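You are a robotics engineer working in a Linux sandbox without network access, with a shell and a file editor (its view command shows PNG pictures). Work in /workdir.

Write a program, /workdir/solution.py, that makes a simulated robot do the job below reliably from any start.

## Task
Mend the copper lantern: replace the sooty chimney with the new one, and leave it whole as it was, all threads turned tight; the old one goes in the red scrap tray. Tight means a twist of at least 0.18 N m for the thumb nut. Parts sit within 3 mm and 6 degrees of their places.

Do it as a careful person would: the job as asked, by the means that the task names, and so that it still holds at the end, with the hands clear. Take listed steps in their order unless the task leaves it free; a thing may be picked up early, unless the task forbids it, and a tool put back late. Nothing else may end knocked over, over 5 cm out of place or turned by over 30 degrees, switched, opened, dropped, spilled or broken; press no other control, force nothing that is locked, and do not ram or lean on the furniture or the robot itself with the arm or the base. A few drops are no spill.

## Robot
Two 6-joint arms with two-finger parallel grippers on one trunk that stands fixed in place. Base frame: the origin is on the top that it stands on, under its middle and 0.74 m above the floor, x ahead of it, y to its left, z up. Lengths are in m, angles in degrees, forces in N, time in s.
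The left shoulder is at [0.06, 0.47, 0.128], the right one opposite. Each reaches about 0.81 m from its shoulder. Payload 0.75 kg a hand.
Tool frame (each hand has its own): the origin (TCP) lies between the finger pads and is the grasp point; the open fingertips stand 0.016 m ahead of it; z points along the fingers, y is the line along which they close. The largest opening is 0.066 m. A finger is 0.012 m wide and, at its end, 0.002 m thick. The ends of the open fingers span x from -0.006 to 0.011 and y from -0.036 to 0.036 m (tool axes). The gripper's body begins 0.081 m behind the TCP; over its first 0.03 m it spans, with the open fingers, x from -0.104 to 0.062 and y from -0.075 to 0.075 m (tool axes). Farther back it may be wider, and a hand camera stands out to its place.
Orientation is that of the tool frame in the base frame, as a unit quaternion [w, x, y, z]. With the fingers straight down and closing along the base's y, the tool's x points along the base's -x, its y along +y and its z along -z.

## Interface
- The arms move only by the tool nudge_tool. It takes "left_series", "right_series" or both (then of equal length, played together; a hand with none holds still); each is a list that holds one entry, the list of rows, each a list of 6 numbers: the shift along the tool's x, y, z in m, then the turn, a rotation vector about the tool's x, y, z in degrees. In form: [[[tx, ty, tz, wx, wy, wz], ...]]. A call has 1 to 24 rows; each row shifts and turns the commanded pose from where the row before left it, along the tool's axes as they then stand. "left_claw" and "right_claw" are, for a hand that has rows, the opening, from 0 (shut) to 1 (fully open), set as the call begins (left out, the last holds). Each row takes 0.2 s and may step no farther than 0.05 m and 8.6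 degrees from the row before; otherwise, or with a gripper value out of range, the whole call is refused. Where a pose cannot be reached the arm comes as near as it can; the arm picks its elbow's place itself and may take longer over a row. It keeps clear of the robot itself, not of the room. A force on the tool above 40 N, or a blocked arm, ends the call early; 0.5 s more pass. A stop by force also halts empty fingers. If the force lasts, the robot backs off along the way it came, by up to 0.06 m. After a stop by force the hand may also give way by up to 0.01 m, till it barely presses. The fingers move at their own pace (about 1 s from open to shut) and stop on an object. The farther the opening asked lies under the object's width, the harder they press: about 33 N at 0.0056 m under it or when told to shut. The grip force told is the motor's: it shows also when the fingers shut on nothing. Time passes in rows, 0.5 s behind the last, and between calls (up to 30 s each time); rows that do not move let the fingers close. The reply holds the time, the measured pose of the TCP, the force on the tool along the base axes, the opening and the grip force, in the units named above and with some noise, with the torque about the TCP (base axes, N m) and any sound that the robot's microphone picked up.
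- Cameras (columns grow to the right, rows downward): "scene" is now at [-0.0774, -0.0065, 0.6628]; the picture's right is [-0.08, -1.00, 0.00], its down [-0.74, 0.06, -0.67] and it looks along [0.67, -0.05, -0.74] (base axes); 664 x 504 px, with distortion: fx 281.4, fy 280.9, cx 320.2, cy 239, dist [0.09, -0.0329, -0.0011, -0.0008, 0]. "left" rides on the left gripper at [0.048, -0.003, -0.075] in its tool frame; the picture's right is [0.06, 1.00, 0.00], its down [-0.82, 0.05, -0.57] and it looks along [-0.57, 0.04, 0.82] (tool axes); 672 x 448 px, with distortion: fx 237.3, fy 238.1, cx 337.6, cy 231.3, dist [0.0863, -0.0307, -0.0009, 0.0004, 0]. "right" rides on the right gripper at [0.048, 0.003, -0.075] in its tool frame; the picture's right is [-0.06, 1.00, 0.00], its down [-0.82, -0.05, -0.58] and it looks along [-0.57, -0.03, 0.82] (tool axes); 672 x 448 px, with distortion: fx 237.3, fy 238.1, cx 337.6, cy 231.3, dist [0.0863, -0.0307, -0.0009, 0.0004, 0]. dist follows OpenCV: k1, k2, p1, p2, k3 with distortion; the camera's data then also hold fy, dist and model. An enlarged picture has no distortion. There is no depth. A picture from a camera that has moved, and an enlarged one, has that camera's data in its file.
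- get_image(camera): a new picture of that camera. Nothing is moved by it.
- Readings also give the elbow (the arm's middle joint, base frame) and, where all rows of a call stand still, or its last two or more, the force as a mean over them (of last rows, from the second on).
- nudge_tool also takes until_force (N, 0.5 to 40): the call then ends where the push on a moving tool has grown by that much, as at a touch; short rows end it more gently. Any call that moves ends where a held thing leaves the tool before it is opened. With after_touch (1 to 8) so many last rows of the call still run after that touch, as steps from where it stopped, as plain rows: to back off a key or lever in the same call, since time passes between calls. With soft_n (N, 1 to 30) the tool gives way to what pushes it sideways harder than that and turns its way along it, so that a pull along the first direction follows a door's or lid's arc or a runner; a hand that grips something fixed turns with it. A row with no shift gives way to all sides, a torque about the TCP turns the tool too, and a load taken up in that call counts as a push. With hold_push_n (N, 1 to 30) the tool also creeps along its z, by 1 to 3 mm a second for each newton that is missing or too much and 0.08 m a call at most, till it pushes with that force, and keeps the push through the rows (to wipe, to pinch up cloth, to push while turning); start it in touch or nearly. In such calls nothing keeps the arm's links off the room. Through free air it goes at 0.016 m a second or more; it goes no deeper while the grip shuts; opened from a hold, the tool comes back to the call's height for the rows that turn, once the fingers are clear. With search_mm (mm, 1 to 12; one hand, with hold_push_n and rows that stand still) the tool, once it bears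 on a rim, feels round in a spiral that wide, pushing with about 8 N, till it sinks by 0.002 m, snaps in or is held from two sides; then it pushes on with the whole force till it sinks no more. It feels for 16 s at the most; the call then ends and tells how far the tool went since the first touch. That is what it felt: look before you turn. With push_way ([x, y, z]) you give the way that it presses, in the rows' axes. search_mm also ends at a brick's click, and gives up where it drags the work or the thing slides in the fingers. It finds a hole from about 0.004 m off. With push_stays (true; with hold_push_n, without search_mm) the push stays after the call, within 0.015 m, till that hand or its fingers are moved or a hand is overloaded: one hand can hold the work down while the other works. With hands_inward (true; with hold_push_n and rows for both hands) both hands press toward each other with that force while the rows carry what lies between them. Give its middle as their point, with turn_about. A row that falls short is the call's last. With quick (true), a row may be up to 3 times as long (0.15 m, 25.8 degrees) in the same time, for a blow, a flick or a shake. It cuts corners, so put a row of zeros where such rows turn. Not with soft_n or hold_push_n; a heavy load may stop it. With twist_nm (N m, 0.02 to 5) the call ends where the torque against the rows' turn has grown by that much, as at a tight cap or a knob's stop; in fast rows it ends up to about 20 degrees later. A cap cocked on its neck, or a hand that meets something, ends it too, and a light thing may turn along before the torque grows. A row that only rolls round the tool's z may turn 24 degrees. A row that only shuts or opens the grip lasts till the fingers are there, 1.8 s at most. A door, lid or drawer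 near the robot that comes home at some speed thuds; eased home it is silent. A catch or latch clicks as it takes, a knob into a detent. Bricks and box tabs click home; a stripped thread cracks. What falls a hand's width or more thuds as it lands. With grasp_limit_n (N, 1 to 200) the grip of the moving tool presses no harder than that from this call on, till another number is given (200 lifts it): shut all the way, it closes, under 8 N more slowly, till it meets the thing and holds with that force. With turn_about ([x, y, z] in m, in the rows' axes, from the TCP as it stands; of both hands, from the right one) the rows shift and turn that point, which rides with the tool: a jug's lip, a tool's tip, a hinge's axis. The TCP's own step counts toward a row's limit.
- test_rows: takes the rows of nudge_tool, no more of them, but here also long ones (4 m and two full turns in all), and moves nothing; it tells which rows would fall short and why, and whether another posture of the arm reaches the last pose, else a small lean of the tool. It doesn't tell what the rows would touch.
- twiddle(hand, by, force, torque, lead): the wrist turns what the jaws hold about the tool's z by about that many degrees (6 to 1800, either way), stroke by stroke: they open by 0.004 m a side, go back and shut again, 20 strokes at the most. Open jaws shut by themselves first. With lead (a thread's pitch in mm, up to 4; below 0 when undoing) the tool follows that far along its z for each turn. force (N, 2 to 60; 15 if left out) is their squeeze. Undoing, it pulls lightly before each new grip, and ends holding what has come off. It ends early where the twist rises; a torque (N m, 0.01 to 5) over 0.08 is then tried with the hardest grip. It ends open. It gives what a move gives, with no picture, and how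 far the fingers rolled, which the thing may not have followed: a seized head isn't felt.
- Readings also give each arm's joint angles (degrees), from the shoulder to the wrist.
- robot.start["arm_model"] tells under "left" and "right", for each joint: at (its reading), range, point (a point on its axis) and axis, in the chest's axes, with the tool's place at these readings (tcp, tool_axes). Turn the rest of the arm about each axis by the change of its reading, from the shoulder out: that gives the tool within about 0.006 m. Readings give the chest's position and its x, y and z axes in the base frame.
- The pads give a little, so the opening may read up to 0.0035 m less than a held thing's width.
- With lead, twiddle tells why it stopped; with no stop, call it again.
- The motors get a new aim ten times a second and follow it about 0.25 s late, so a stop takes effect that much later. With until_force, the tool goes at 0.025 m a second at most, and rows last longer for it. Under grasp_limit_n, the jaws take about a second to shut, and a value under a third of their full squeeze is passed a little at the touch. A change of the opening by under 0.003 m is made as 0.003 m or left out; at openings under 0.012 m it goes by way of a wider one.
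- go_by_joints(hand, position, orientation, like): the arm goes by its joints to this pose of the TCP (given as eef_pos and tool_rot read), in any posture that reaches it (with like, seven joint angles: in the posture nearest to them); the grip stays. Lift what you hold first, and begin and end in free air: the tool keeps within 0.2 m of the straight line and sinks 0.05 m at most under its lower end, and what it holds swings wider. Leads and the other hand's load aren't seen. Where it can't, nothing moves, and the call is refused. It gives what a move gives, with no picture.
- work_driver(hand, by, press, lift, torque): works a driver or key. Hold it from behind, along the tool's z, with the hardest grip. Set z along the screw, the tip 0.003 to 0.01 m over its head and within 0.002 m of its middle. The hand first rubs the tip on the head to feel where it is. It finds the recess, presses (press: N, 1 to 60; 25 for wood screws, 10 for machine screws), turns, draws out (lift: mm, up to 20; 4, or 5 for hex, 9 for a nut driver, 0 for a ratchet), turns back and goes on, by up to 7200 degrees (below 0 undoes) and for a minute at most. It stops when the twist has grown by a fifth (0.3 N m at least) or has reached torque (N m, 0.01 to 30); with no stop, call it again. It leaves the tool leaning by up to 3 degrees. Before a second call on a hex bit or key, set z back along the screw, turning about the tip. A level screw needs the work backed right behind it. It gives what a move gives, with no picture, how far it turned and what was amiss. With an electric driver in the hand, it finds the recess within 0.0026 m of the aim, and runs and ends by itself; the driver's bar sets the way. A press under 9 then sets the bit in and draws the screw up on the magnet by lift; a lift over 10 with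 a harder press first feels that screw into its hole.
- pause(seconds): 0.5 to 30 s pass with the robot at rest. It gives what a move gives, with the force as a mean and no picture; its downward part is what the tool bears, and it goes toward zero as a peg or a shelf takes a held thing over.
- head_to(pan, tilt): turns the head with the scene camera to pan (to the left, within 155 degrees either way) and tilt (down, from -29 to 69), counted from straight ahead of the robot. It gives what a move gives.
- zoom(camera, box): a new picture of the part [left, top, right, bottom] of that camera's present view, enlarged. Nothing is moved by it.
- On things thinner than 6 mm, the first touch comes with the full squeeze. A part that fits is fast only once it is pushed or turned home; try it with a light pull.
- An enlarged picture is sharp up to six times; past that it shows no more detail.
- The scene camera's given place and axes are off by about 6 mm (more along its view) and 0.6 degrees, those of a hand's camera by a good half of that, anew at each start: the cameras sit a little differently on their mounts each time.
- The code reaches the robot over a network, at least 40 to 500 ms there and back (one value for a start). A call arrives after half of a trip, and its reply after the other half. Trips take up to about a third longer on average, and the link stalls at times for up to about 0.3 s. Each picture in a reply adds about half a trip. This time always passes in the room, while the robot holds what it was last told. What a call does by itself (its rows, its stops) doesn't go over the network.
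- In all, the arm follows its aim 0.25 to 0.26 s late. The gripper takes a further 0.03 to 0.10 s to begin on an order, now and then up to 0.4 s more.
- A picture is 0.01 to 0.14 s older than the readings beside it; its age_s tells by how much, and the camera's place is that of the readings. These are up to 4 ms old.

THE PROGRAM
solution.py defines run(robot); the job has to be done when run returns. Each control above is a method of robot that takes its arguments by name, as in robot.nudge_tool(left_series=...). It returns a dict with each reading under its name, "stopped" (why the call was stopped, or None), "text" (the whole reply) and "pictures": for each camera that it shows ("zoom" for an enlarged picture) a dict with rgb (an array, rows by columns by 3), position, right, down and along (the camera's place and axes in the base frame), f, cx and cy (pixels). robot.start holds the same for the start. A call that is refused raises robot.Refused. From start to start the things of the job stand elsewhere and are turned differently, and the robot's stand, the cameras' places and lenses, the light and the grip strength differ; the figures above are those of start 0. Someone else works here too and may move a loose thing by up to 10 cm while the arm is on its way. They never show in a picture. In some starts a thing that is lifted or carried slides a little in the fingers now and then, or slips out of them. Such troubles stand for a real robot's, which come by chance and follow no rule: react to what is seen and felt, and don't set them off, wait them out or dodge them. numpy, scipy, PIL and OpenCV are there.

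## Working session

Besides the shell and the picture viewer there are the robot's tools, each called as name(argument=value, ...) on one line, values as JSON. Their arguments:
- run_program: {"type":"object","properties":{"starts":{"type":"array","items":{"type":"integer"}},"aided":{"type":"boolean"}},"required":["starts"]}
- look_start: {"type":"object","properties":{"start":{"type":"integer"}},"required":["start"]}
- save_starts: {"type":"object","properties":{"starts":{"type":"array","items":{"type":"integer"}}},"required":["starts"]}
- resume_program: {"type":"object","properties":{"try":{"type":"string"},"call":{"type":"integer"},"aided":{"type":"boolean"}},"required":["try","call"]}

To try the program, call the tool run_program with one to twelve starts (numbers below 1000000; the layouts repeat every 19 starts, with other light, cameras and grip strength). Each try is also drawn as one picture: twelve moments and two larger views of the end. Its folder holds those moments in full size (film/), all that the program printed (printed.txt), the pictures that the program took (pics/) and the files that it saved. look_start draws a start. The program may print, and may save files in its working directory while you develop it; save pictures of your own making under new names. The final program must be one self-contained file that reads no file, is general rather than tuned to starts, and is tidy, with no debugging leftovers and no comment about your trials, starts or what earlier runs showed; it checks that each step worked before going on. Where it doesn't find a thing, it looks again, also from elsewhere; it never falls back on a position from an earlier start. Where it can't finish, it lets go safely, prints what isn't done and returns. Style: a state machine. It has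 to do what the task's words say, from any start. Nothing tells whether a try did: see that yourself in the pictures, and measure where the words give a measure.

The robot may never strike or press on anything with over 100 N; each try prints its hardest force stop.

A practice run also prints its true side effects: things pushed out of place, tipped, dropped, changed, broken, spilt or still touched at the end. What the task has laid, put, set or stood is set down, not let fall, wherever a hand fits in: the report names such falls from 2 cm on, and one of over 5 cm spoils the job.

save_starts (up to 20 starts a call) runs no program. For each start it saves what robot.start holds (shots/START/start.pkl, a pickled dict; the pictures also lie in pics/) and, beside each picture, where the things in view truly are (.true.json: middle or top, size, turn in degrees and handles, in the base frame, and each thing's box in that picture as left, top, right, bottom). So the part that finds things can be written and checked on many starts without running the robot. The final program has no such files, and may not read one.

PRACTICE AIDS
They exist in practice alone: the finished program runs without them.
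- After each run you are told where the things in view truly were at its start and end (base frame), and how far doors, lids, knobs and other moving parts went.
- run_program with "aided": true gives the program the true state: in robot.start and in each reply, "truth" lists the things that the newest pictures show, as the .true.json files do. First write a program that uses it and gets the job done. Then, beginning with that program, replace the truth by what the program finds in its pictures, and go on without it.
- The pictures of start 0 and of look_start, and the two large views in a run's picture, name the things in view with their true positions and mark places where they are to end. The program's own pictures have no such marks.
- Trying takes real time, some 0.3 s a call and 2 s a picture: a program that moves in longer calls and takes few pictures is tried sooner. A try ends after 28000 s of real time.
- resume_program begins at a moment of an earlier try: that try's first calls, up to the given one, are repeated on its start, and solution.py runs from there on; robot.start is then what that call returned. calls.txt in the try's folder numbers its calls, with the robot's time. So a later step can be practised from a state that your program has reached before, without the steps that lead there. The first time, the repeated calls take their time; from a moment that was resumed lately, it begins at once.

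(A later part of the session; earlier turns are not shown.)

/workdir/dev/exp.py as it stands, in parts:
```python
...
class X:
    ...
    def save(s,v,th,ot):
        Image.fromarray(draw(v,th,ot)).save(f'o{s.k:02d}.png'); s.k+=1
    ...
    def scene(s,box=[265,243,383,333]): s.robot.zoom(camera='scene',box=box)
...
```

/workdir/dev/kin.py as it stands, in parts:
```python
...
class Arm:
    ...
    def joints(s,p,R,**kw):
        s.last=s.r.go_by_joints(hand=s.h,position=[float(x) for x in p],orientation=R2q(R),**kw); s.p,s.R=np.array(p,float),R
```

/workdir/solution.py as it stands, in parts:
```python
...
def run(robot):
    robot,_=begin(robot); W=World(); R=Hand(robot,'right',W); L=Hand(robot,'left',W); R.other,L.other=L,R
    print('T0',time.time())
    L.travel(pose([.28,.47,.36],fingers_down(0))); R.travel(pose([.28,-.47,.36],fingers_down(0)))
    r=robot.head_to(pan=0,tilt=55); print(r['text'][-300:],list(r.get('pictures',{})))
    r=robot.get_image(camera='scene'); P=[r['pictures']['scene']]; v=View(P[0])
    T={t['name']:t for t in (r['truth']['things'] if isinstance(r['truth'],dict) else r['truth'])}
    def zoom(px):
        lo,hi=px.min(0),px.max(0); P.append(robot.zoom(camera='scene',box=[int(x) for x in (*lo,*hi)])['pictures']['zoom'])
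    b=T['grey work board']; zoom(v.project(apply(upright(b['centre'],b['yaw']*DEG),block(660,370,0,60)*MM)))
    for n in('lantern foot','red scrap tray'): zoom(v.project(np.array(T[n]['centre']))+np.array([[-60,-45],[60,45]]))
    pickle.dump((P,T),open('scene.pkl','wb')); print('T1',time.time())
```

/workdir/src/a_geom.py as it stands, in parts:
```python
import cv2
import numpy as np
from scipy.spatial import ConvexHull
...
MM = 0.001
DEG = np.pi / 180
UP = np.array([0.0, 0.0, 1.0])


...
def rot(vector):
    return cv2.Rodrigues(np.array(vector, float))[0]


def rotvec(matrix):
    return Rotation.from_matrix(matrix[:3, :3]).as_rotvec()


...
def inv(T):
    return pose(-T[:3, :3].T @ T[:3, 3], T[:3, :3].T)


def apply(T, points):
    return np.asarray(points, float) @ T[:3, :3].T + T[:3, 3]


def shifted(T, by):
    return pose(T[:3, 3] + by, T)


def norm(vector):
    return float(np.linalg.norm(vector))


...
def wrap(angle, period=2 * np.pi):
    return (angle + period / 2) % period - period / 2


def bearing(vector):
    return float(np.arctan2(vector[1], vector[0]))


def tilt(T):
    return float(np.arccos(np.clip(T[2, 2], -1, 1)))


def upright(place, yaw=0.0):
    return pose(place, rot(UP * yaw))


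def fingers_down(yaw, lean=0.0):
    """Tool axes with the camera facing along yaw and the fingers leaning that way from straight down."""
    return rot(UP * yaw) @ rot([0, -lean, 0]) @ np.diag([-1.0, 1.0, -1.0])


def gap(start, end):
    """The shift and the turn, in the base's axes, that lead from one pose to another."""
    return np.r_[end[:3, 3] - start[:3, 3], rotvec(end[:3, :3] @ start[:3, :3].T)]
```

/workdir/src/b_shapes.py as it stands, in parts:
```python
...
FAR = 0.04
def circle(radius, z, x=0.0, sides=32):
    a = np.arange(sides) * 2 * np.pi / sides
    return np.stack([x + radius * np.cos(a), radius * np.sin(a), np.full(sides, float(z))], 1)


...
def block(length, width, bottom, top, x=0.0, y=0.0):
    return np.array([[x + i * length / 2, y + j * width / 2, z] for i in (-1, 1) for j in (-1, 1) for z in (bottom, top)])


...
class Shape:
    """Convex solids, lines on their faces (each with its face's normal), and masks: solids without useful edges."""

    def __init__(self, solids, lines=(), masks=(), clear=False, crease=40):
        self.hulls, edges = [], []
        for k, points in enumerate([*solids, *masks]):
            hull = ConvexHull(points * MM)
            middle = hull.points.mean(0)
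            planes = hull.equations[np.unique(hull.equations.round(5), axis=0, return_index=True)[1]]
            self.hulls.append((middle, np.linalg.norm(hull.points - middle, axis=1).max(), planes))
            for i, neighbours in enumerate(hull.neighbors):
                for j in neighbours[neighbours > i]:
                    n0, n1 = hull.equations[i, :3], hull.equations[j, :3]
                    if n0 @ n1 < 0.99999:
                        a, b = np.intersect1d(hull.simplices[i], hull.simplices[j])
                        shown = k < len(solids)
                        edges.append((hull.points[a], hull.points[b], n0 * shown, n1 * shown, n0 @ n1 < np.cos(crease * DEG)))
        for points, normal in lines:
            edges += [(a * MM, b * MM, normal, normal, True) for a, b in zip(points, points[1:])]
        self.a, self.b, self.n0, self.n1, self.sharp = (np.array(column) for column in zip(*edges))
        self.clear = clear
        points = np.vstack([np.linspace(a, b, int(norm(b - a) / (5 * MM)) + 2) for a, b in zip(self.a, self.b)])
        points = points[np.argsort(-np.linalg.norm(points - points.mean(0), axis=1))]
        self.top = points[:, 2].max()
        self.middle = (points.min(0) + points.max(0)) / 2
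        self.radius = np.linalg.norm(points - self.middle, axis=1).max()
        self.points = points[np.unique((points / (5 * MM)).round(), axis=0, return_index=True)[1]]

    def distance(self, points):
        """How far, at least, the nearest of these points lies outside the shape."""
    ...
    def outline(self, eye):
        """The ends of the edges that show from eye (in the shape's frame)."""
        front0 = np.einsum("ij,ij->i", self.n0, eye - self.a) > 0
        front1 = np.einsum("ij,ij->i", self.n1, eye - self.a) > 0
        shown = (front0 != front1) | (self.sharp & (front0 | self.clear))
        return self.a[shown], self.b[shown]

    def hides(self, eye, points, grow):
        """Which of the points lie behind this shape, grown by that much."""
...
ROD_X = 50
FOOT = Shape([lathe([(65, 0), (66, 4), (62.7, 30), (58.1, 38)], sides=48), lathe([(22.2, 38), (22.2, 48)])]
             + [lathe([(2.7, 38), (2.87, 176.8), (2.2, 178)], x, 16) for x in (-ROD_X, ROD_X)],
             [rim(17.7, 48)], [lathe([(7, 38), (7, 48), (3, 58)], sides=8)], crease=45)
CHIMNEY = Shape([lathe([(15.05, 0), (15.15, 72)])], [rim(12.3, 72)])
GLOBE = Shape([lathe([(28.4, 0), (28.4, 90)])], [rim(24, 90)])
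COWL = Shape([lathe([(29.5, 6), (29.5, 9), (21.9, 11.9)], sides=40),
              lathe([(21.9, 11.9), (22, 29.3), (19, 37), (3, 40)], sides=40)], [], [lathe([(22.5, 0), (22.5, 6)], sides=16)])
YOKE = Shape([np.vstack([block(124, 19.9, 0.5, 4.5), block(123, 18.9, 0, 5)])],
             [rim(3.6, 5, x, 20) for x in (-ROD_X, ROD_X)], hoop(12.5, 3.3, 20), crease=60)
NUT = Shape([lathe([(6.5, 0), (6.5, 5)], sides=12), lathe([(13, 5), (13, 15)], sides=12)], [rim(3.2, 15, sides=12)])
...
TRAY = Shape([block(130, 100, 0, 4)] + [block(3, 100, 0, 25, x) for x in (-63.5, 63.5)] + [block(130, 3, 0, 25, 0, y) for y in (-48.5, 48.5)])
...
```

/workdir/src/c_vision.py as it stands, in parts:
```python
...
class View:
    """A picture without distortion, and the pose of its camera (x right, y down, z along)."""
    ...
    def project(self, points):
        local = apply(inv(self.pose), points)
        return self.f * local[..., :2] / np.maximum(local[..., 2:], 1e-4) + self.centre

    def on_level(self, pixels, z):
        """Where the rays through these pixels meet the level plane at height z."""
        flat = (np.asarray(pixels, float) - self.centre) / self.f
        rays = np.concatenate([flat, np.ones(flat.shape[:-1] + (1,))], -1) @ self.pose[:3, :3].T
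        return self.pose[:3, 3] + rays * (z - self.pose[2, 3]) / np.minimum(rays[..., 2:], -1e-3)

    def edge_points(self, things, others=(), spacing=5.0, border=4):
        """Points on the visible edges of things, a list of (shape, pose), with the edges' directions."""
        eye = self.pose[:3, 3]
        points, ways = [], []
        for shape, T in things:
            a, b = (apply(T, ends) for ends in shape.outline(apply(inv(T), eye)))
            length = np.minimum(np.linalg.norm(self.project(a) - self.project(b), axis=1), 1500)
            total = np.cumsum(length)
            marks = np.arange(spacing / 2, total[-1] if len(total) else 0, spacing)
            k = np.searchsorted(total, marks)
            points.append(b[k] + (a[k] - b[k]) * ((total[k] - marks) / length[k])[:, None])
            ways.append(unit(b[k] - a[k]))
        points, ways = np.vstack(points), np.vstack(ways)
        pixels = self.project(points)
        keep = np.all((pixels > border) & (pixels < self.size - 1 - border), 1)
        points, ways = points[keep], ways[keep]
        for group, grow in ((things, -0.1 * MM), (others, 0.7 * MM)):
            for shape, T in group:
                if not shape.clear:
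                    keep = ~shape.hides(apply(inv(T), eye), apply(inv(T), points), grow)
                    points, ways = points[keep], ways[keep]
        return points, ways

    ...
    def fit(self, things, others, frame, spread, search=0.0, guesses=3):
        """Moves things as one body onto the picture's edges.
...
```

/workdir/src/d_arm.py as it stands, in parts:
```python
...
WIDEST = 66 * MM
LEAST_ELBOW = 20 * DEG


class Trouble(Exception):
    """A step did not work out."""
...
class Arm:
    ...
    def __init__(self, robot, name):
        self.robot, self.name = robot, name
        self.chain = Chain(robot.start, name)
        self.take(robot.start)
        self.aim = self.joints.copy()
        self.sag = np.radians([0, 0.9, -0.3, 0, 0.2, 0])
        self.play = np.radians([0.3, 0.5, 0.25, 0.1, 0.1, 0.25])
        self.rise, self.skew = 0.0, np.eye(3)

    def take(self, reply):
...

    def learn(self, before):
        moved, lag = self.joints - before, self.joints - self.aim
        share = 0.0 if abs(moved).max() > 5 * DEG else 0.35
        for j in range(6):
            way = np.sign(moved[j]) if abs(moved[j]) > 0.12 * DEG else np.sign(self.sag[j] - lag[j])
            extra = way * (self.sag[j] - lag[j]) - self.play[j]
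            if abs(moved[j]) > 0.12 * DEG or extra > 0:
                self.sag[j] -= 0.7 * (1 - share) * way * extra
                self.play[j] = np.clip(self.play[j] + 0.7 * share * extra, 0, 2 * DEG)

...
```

View /workdir/v/a.png

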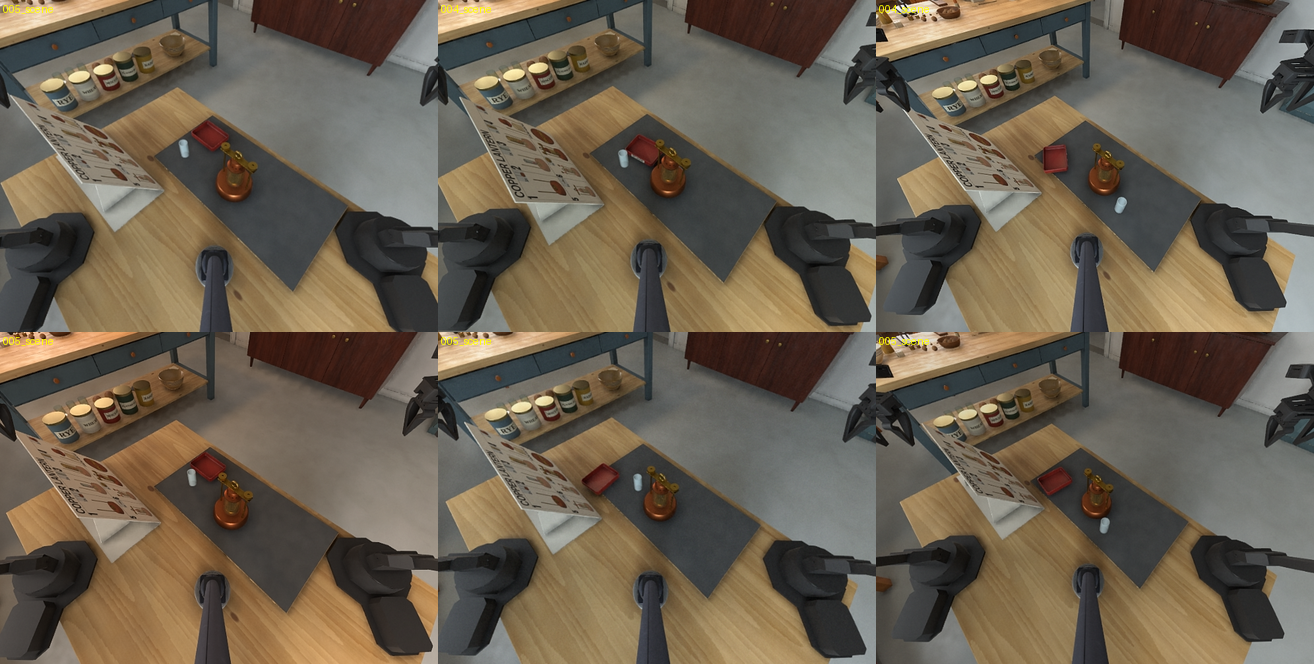

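```bash
cd /workdir; ls runs/017_start6/film; cat > dev/sv.py <<'EOF'
from dv import *
import json,os
def load(fn,js=None):
    d=json.load(open(js or fn[:-3]+'json')); d['rgb']=np.array(Image.open(fn).convert('RGB')); return View(d)
def scenes():
    for r in sorted(glob.glob('/workdir/runs/021_*')):
        L,_=[],0; f=open(r+'/log.pkl','rb'); st=pickle.load(f)[2]; t=st['truth']; T={x['name']:x for x in (t['things'] if isinstance(t,dict) else t)}
        yield r[-7:],load(sorted(glob.glob(r+'/pics/*scene.png'))[-1]),T
def TP(T,n): return upright([*T[n].get('centre',T[n].get('top'))[:2],.01],T[n]['yaw']*DEG)
EOF
cat > /tmp/t.py <<'EOF'
import sys; sys.path[:0]=['/workdir/dev']
from sv import *
def at(v,P): return cv2.remap(v.tones,v.project(P)[None].astype(np.float32),None,cv2.INTER_LINEAR)[0]
for n,v,T in scenes():
    F=TP(T,'brass yoke'); b=np.median(at(v,apply(F,circle(50,0)*MM+[-.15,-.1,0])),0)
    f=lambda P:np.median(at(v,P),0)-b
    print(n,b,'foot',f(apply(F,circle(48,38)*MM)),'tray',f(apply(TP(T,'scrap'),circle(30,10)*MM)),'new',f(apply(TP(T,'new chimney'),circle(6,40)*MM)),'nut',f(apply(F,circle(8,182,-50)*MM)),'wood',f(apply(F,circle(20,0)*MM+[-.1,.18,0])))
EOF
python /tmp/t.py; python - <<'EOF'
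from PIL import Image
import glob
F=sorted(glob.glob('/workdir/runs/017_start6/film/*')); i=Image.open([f for f in F if f.endswith(('png','jpg'))][10]); print(i.size)
w,h=i.size; i.crop((int(w*.38),int(h*.32),int(w*.83),int(h*.95))).resize((900,950),Image.LANCZOS).save('/workdir/v/a.png')
EOF
```

```text
00_0s.png
01_23s.png
02_63s.png
03_88s.png
04_125s.png
05_160s.png
06_229s.png
07_284s.png
08_390s.png
09_483s.png
10_632s.png
11_676s.png
_start0 [ 4.39 -0.05 -0.03] foot [-0.25  0.81  0.71] tray [0.02 0.88 0.43] new [ 0.84 -0.14 -0.08] nut [-0.12  0.36  0.82] wood [0.32 0.34 0.46]
start12 [ 4.43 -0.08 -0.05] foot [-0.2   0.79  0.74] tray [-0.24  1.16  0.5 ] new [ 0.82 -0.16 -0.08] nut [-0.04  0.34  0.72] wood [0.36 0.32 0.45]
start13 [ 4.48 -0.07 -0.01] foot [-0.28  0.83  0.75] tray [-0.27  1.2   0.5 ] new [ 0.74 -0.14 -0.07] nut [-0.06  0.37  0.81] wood [0.1  0.32 0.43]
start20 [ 4.47 -0.04 -0.03] foot [-0.25  0.81  0.72] tray [-0.27  1.22  0.51] new [ 0.8  -0.13 -0.07] nut [-0.13  0.37  0.85] wood [0.13 0.34 0.45]
start24 [ 4.42 -0.05 -0.01] foot [-0.28  0.83  0.74] tray [-0.2   1.11  0.47] new [ 0.76 -0.15 -0.08] nut [-0.09  0.37  0.83] wood [0.11 0.3  0.4 ]
start28 [ 4.49 -0.06 -0.03] foot [-0.29  0.82  0.76] tray [-0.19  1.14  0.48] new [ 0.77 -0.13 -0.07] nut [-0.04  0.31  0.66] wood [0.12 0.33 0.45]
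start35 [4.4  0.09 0.09] foot [-0.3   0.84  0.75] tray [-0.24  1.2   0.5 ] new [ 0.79 -0.15 -0.08] nut [-0.05  0.36  0.79] wood [0.12 0.33 0.43]
_start8 [ 4.35 -0.03 -0.  ] foot [-0.28  0.83  0.74] tray [-0.2   1.05  0.46] new [ 0.78 -0.12 -0.06] nut [-0.08  0.34  0.66] wood [0.26 0.35 0.47]
(640, 400)
```

View /workdir/v/a.png

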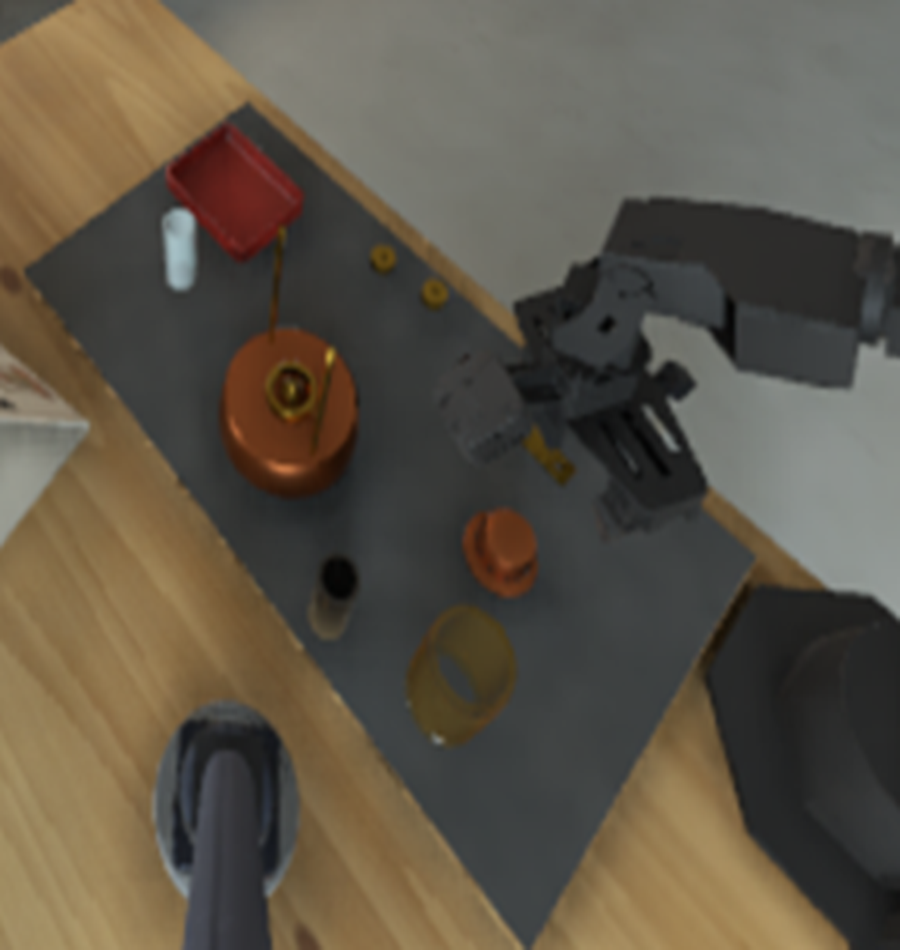

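```bash
cd /workdir; cp -r src /tmp/src_old; cat > /tmp/t.py <<'EOF'
import sys; sys.path[:0]=['/workdir/dev']
from sv import *
v=View(dict(rgb=np.array(Image.open('/workdir/v/a.png').convert('RGB')),f=1,cx=0,cy=0,position=[0,0,0],right=[1,0,0],down=[0,1,0],along=[0,0,1]))
b=v.tones[520,420]
for n,(x,y) in dict(nut=(375,255),yoke=(540,448),cowl=(510,535),cowl2=(478,555),globe=(430,700),globe2=(490,645),globe3=(455,675),old=(338,575),old2=(335,603),old3=(330,622),foot=(260,430)).items(): print(n,v.tones[y,x]-b)
EOF
python /tmp/t.py
```

```text
nut [0.03 0.37 0.9 ]
yoke [-0.13  0.36  0.89]
cowl [-0.06  0.77  0.69]
cowl2 [-0.27  0.85  0.63]
globe [0.02 0.25 0.54]
globe2 [0.02 0.25 0.52]
globe3 [ 0.   -0.01 -0.  ]
old [-0.98  0.05  0.05]
old2 [-0.27  0.11  0.1 ]
old3 [-0.04  0.16  0.24]
foot [-0.02  0.81  0.74]
```

```bash
cd /workdir; python - <<'EOF'
p='src/a_geom.py'; s=open(p).read()
s=s.replace('''import cv2
import numpy as np''','''"""Mends the copper lantern: takes it apart, scraps the sooty chimney, fits the new one and builds it up again."""
from collections import Counter
from enum import Enum, auto

import cv2
import numpy as np''')
s=s.replace("UP = np.array([0.0, 0.0, 1.0])","UP = np.array([0.0, 0.0, 1.0])\nFLAT = np.array([1.0, 1.0, 0.0])")
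s+='''

def grid(length, width, pitch):
    """Level points all over a rectangle around the origin."""
    xs, ys = (np.linspace(-size / 2, size / 2, round(size / pitch) + 1) for size in (length, width))
    return np.array([[x, y, 0.0] for x in xs for y in ys])
'''
open(p,'w').write(s)

p='src/b_shapes.py'; s=open(p).read()
s=s.replace("masks=(), clear=False, crease=40):\n        self.hulls, edges = [], []","masks=(), crease=40):\n        self.solids = [points * MM for points in (*solids, *masks)]\n        self.hulls, edges = [], []")
s=s.replace("""        for k, points in enumerate([*solids, *masks]):
            hull = ConvexHull(points * MM)""","""        for k, points in enumerate(self.solids):
            hull = ConvexHull(points)""")
s=s.replace("        self.clear = clear\n","").replace("(front0 | self.clear)","front0")
s+='BOARD_SIZE = np.array([620, 330]) * MM\nBOARD = Shape([block(*BOARD_SIZE / MM, -1, 0)])\n'
open(p,'w').write(s)

p='src/c_vision.py'; s=open(p).read()
s=s.replace("""                if not shape.clear:
                    keep = ~shape.hides(apply(inv(T), eye), apply(inv(T), points), grow)
                    points, ways = points[keep], ways[keep]""","""                keep = ~shape.hides(apply(inv(T), eye), apply(inv(T), points), grow)
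                points, ways = points[keep], ways[keep]""")
s=s.replace('''    def edge_points(self''','''    def shows(self, points, border=4):
        pixels = self.project(points)
        return np.all((pixels > border) & (pixels < self.size - 1 - border), -1)

    def tone_at(self, points):
        columns, rows = self.project(points[self.shows(points)]).astype(int).T
        return np.median(self.tones[rows, columns], 0)

    def silhouette(self, things):
        mask = np.zeros(self.size[::-1], np.uint8)
        for shape, T in things:
            for points in shape.solids:
                pixels = np.clip(self.project(apply(T, points)), -9999, 9999).round().astype(np.int32)
                cv2.fillConvexPoly(mask, cv2.convexHull(pixels), 1)
        return mask

    def match(self, likeness, shape, T):
        """Slides a shape on its level to where likeness is high within its silhouette and low around it."""
        inside = cv2.morphologyEx(self.silhouette([(shape, T)]), cv2.MORPH_OPEN, np.ones((3, 3)))
        if not inside.any():
            return 0.0, T
        reach = int(np.sqrt(inside.sum()) / 2) + 2
        around = cv2.dilate(inside, np.ones((reach | 1, reach | 1))) - inside
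        x, y, w, h = cv2.boundingRect(around | inside)
        template = (inside / inside.sum() - around / max(around.sum(), 1))[y:y + h, x:x + w].astype(np.float32)
        window = np.pad(likeness, reach)[y:y + h + 2 * reach, x:x + w + 2 * reach]
        _, score, _, corner = cv2.minMaxLoc(cv2.matchTemplate(window, template, cv2.TM_CCORR))
        place = self.on_level(self.project(T[:3, 3]) + corner - reach, T[2, 3])
        return score, pose(place, T)

    def edge_points(self''')
s=s.replace("others=(), spacing=5.0, border=4)","others=(), spacing=5.0)")
s=s.replace("""        pixels = self.project(points)
        keep = np.all((pixels > border) & (pixels < self.size - 1 - border), 1)
""","""        keep = self.shows(points)
""")
s+='''

class Camera:
    def __init__(self, robot, name):
        self.robot, self.name = robot, name
        self.lens = View(robot.start["pictures"][name])

    def picture(self, points, margin):
        """An enlarged picture that takes in these points."""
        lens = self.lens
        points = np.vstack([points + margin * way for way in np.vstack([np.eye(3), -np.eye(3)])])
        pixels = (lens.project(points) - lens.centre) * 1.04 + lens.centre
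        middle = (pixels.min(0) + pixels.max(0)) / 2
        low = np.clip(np.minimum(pixels.min(0), middle - [60, 40]), [70, 0], lens.size - [190, 80])
        high = np.clip(pixels.max(0), low + [120, 80], lens.size - [70, 0])
        return View(self.robot.zoom(camera=self.name, box=[int(x) for x in (*low, *high)])["pictures"]["zoom"])
'''
open(p,'w').write(s)

p='src/d_arm.py'; s=open(p).read()
s=s.replace("np.radians([0, 0.9, -0.3, 0, 0.2, 0])","np.radians([0, 1.0, 0.9, 0, -0.1, 0])").replace("[0.3, 0.5, 0.25, 0.1, 0.1, 0.25]","[0.3, 0.55, 0.3, 0.1, 0.1, 0.3]")
s=s.replace('''    def learn(self, before):''','''    def resync(self):
        """Commands the present pose outright, so that the aim is known again."""
        read, aim = self.read, self.joints
        x, y, z, w = Rotation.from_matrix(read[:3, :3]).as_quat()
        self.take(self.robot.go_by_joints(hand=self.name, position=read[:3, 3].tolist(), orientation=[w, x, y, z]))
        self.aim, self.sag = aim, USUAL_SAG.copy()

    def learn(self, before):''')
s=s.replace("self.sag = np.radians([0, 1.0, 0.9, 0, -0.1, 0])","self.sag = USUAL_SAG.copy()").replace("self.aim = self.joints.copy()\n        self.sag","self.aim = self.joints - USUAL_SAG\n        self.sag")
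s=s.replace("LEAST_ELBOW = 20 * DEG","LEAST_ELBOW = 20 * DEG\nUSUAL_SAG = np.radians([0, 1.0, 0.9, 0, -0.1, 0])")
open(p,'w').write(s)
EOF
cat > src/e_world.py <<'EOF'
from d_arm import *
# ----------------------------------------------------------------------------
# What is where
# ----------------------------------------------------------------------------

BOARD_TOP = 10 * MM
PINCH = pose([3 * MM, 0, 14 * MM])

# Colours as a View's tones less those of the grey board: the middle, and how far they spread.
COPPER = (-0.1, 0.80, 0.72), (0.90, 0.25, 0.25)
RED = (-0.2, 1.12, 0.48), (0.80, 0.40, 0.17)
BRASS = (0.0, 0.33, 0.87), (0.90, 0.20, 0.30)
AMBER = (0.0, 0.22, 0.47), (0.30, 0.14, 0.27)
GLASS = (0.8, -0.14, -0.08), (0.35, 0.14, 0.12)
SOOT = (-0.6, 0.10, 0.12), (0.55, 0.16, 0.17)


class Part:
    """A thing on the board. A lantern part has a seat on the foot; it is guided over the last entry mm down to
    that and is clear of it lift mm higher. It is gripped grip mm above its underside, where it is width mm wide."""

    def __init__(self, name, shape, colour, seat=(0, 0), entry=0, lift=0, grip=0, width=0, squeeze=15, round_=True):
        self.name, self.shape, self.colour, self.squeeze, self.round = name, shape, colour, squeeze, round_
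        self.seat = pose([seat[0] * MM, 0, seat[1] * MM])
        self.entry, self.lift, self.grip, self.width = entry * MM, lift * MM, grip * MM, width * MM
        self.opening = min(max(self.width + 13 * MM, 30 * MM), WIDEST)
        self.base, self.local = None, None

    @property
    def known(self):
        return self.local is not None and (self.base is None or self.base.known)

    @property
    def pose(self):
        return self.local if self.base is None else self.base.pose @ self.local

    @property
    def points(self):
        return apply(self.pose, self.shape.points)

    def put(self, local, base=None):
        """Notes that the part has this pose on base (the foot, the tray or a hand) or stands free."""
        self.local, self.base = local, base

    def grasp(self, yaw, lean):
        """The tool's pose in the part's frame."""
        return pose([0, 0, self.grip], fingers_down(yaw, lean)) @ inv(PINCH)

    def rests(self):
        """The poses in which the part can rest on a level top, with its middle over the origin."""
        yaws = np.arange(0, 180, 15) * DEG
        turns = [rot(UP * yaw) for yaw in ([0] if self.round else yaws)]
        if self.shape in (CHIMNEY, GLOBE):
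            turns += [rot(UP * yaw) @ rot([0, np.pi / 2, 0]) for yaw in yaws]
        return [pose(-turn @ self.shape.middle * FLAT - (self.shape.points @ turn[2]).min() * UP, turn) for turn in turns]


class World:
    def __init__(self):
        self.board = None
        self.foot = Part("lantern", FOOT, COPPER, grip=188, width=6.6, squeeze=40, round_=False)
        self.tray = Part("scrap tray", TRAY, RED, round_=False)
        self.new = Part("new chimney", CHIMNEY, GLASS, (0, 38), entry=10, lift=26, grip=56, width=30)
        self.old = Part("sooty chimney", CHIMNEY, SOOT, (0, 38), entry=10, lift=26, grip=56, width=30)
        self.globe = Part("globe", GLOBE, AMBER, (0, 38), entry=10, lift=72, grip=70, width=57)
        self.cowl = Part("cowl", COWL, COPPER, (0, 122), entry=6, lift=6, grip=20, width=44)
        self.yoke = Part("yoke", YOKE, BRASS, (0, 162), entry=16, lift=16, grip=3, width=20, squeeze=25, round_=False)
        self.nuts = [Part("thumb nut", NUT, BRASS, (x, 167), entry=11, lift=11, grip=7, width=25, squeeze=25)
                     for x in (-ROD_X, ROD_X)]
        self.parts = [self.foot, self.tray, self.new, self.old, self.globe, self.cowl, self.yoke] + self.nuts
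        for part in self.parts[3:]:
            part.put(part.seat, self.foot)

    def group(self, base):
        """A thing with all that stands on it."""
        return [base] + [part for part in self.parts if part.base is base]

    def shapes(self, without=()):
        return [(part.shape, part.pose) for part in self.parts if part.known and part not in without]

    def inset(self, place):
        """How far a place lies within the board's edges."""
        return (BOARD_SIZE / 2 - abs(apply(inv(self.board), place)[:2])).min()

    def level(self, place):
        return BOARD_TOP if self.inset(place) > -10 * MM else 0.0


def clearance(movers, obstacles):
    """The least distance between two lists of (shape, pose), and from the first down to the board."""
    least = FAR
    for shape, T in movers:
        middle = apply(T, shape.middle)
        least = min(least, (shape.points @ T[2, :3]).min() + T[2, 3] - BOARD_TOP + 6 * MM)
        for other, U in obstacles:
            if norm(apply(U, other.middle) - middle) < shape.radius + other.radius + least:
                between = inv(U) @ T
                least = min(least, other.distance(apply(between, shape.points)),
                            shape.distance(apply(inv(between), other.points)))
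    return least


def levelled(T, motion):
    """The pose T, moved only by the level shift and the turn about the vertical that are in motion."""
    return upright([*(motion @ T)[:2, 3], T[2, 3]], rotvec(motion)[2]) @ pose(axes=T)


def find_board(view):
    """The pose of the board: the grey oblong with the most wood around it."""
    pitch = 5 * MM
    places = (grid(1.2, 1.6, pitch) + [0.35, 0, BOARD_TOP]).reshape(241, 321, 3)
    warmth = cv2.remap(view.tones[..., 2].copy(), view.project(places).astype(np.float32), None, cv2.INTER_LINEAR)
    cells = grid(0.76, 0.76, pitch)
    found = []
    for yaw in np.arange(0, 180, 2) * DEG:
        inset = (BOARD_SIZE / 2 - abs(cells @ rot(UP * yaw))[:, :2]).min(1).reshape(153, 153)
        inside, around = (inset > 0) & (inset < 40 * MM), (inset < 0) & (inset > -20 * MM)
        score = cv2.filter2D(warmth, -1, around / around.sum() - inside / inside.sum(), borderType=cv2.BORDER_CONSTANT)
        found.append((score.max(), upright(places.reshape(-1, 3)[score.argmax()], yaw)))
    score, board = max(found, key=lambda f: f[0])
    if score < 0.12:
        raise Trouble("the work board is not in sight")
    return board


class Search:
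    """Looks over the whole board with one camera."""

    def __init__(self, world, camera, cover=()):
        self.world, self.camera, self.cover = world, camera, list(cover)
        self.view = camera.picture(apply(world.board, BOARD.points), 70 * MM)
        self.tones = self.view.tones - self.view.tone_at(apply(world.board, grid(*BOARD_SIZE * 0.9, 20 * MM)))

    def guesses(self, part, others):
        """Poses in which the part would explain a patch of its colour, with how well; the best first."""
        view, (middle, spread) = self.view, part.colour
        hidden = view.silhouette(others)
        coloured = ((((self.tones - middle) / spread) ** 2).sum(2) < 1).astype(np.uint8) * (1 - hidden)
        likeness = (coloured + 0.3 * hidden).astype(np.float32)
        height = BOARD_TOP + min(part.shape.middle[2], 30 * MM)
        places = []
        for mask in (coloured * view.silhouette([(BOARD, self.world.board)]), coloured):
            _, _, stats, centres = cv2.connectedComponentsWithStats(cv2.morphologyEx(mask, cv2.MORPH_OPEN, np.ones((3, 3))))
            for place in view.on_level(centres[1 + np.argsort(-stats[1:, cv2.CC_STAT_AREA])[:6]], height):
                if self.world.inset(place) > -0.12 and all(norm(place - other) > 10 * MM for other in places):
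                    places.append(place)
        found = [view.match(likeness, part.shape, shifted(rest, place * FLAT + self.world.level(place) * UP))
                 for place in places for rest in part.rests()]
        return sorted((f for f in found if f[0] > 0.25), key=lambda f: -f[0])

    def find(self, part):
        """Notes where the part is and gives True, if it is in sight."""
        group = self.world.group(part)
        others = self.world.shapes(without=group) + self.cover
        shown = [(part.shape, np.eye(4))] + [(p.shape, p.local) for p in group[1:] if p.shape is not CHIMNEY]
        guesses = self.guesses(part, others)
        for _ in range(3):
            if not guesses:
                break
            best, place = guesses[0]
            here = [norm(apply(T - place, part.shape.middle)) < 30 * MM for _, T in guesses]
            view = self.camera.picture(apply(place, part.shape.points), 25 * MM)
            fits = []
            for score, T in (guess for guess, near in zip(guesses, here) if near and guess[0] > 0.75 * best):
                turn = 0 if part.round and tilt(T) < 0.1 else 8 * DEG
                motion, share = view.fit([(shape, T @ local) for shape, local in shown], others,
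                                         pose(apply(T, part.shape.middle)), [8 * MM, 8 * MM, 0, 0.3 * DEG, 0.3 * DEG, turn], 8 * MM, 1)
                fits.append((share, score, levelled(T, motion)))
            share, _, T = max(fits, key=lambda fit: fit[0] + fit[1])
            if share > 0.45:
                part.put(T)
                return True
            guesses = [guess for guess, near in zip(guesses, here) if not near]
        return False
EOF
cat > /tmp/t.py <<'EOF'
import sys; sys.path[:0]=['/workdir/dev']
from sv import *
from e_world import *
ims=[]
for n,v,T in scenes():
    t=time.time(); W=World(); W.board=find_board(v); t1=time.time()-t
    class C: picture=lambda s,*a:v
    S=Search(W,C()); out=[]
    for p,k in((W.foot,'brass yoke'),(W.tray,'scrap'),(W.new,'new chimney')):
        g=S.guesses(p,W.shapes(W.group(p))); ok=S.find(p); e=gap(TP(T,k),p.pose) if ok else np.zeros(6); out.append((ok,round(g[0][0],2),len(g),(e[:2]/MM).round(),round(wrap(e[5],np.pi)/DEG)))
    print(n,W.board[:2,3].round(3),round(bearing(W.board[:3,0])/DEG),*out,round(t1,1),round(time.time()-t,1))
EOF
python /tmp/t.py
```

```text
_start0 [ 0.31 -0.07] 44 (True, 0.66, 12, array([-5., -5.]), 0) (True, 0.67, 24, array([-3., -4.]), -2) (True, 0.88, 13, array([-3., -4.]), 1) 0.6 2.3
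start12 [ 0.35 -0.02] 44 (True, 0.6, 12, array([3., 4.]), -1) (True, 0.71, 12, array([1., 1.]), 0) (True, 0.77, 21, array([3., 2.]), -12) 0.6 2.2
start13 [ 0.28 -0.1 ] 46 (True, 0.67, 12, array([-2., -2.]), 0) (True, 0.75, 12, array([-3., -0.]), -1) (True, 0.75, 26, array([-3.,  0.]), -21) 0.6 2.2
start20 [ 0.27 -0.11] 46 (True, 0.68, 12, array([-7., -8.]), 1) (True, 0.83, 12, array([-6., -6.]), 1) (True, 0.85, 13, array([-7., -5.]), 88) 0.6 1.9
start24 [ 0.28 -0.1 ] 46 (True, 0.65, 24, array([4., 4.]), 1) (True, 0.68, 12, array([2., 1.]), 2) (True, 0.75, 12, array([5., 5.]), -45) 0.6 2.2
start28 [ 0.28 -0.09] 46 (True, 0.65, 12, array([-4.,  4.]), 1) (True, 0.73, 12, array([-5.,  4.]), 1) (True, 0.87, 26, array([-3.,  3.]), -75) 0.5 1.7
start35 [ 0.28 -0.1 ] 46 (True, 0.65, 12, array([ 1., -0.]), 0) (True, 0.81, 12, array([1., 2.]), 0) (True, 0.73, 9, array([-0.,  1.]), 31) 0.5 1.9
_start8 [ 0.31 -0.06] 46 (True, 0.65, 12, array([-4., -2.]), 0) (True, 0.81, 12, array([-7., -3.]), -1) (True, 0.76, 13, array([-2., -1.]), 47) 0.6 2.0
```

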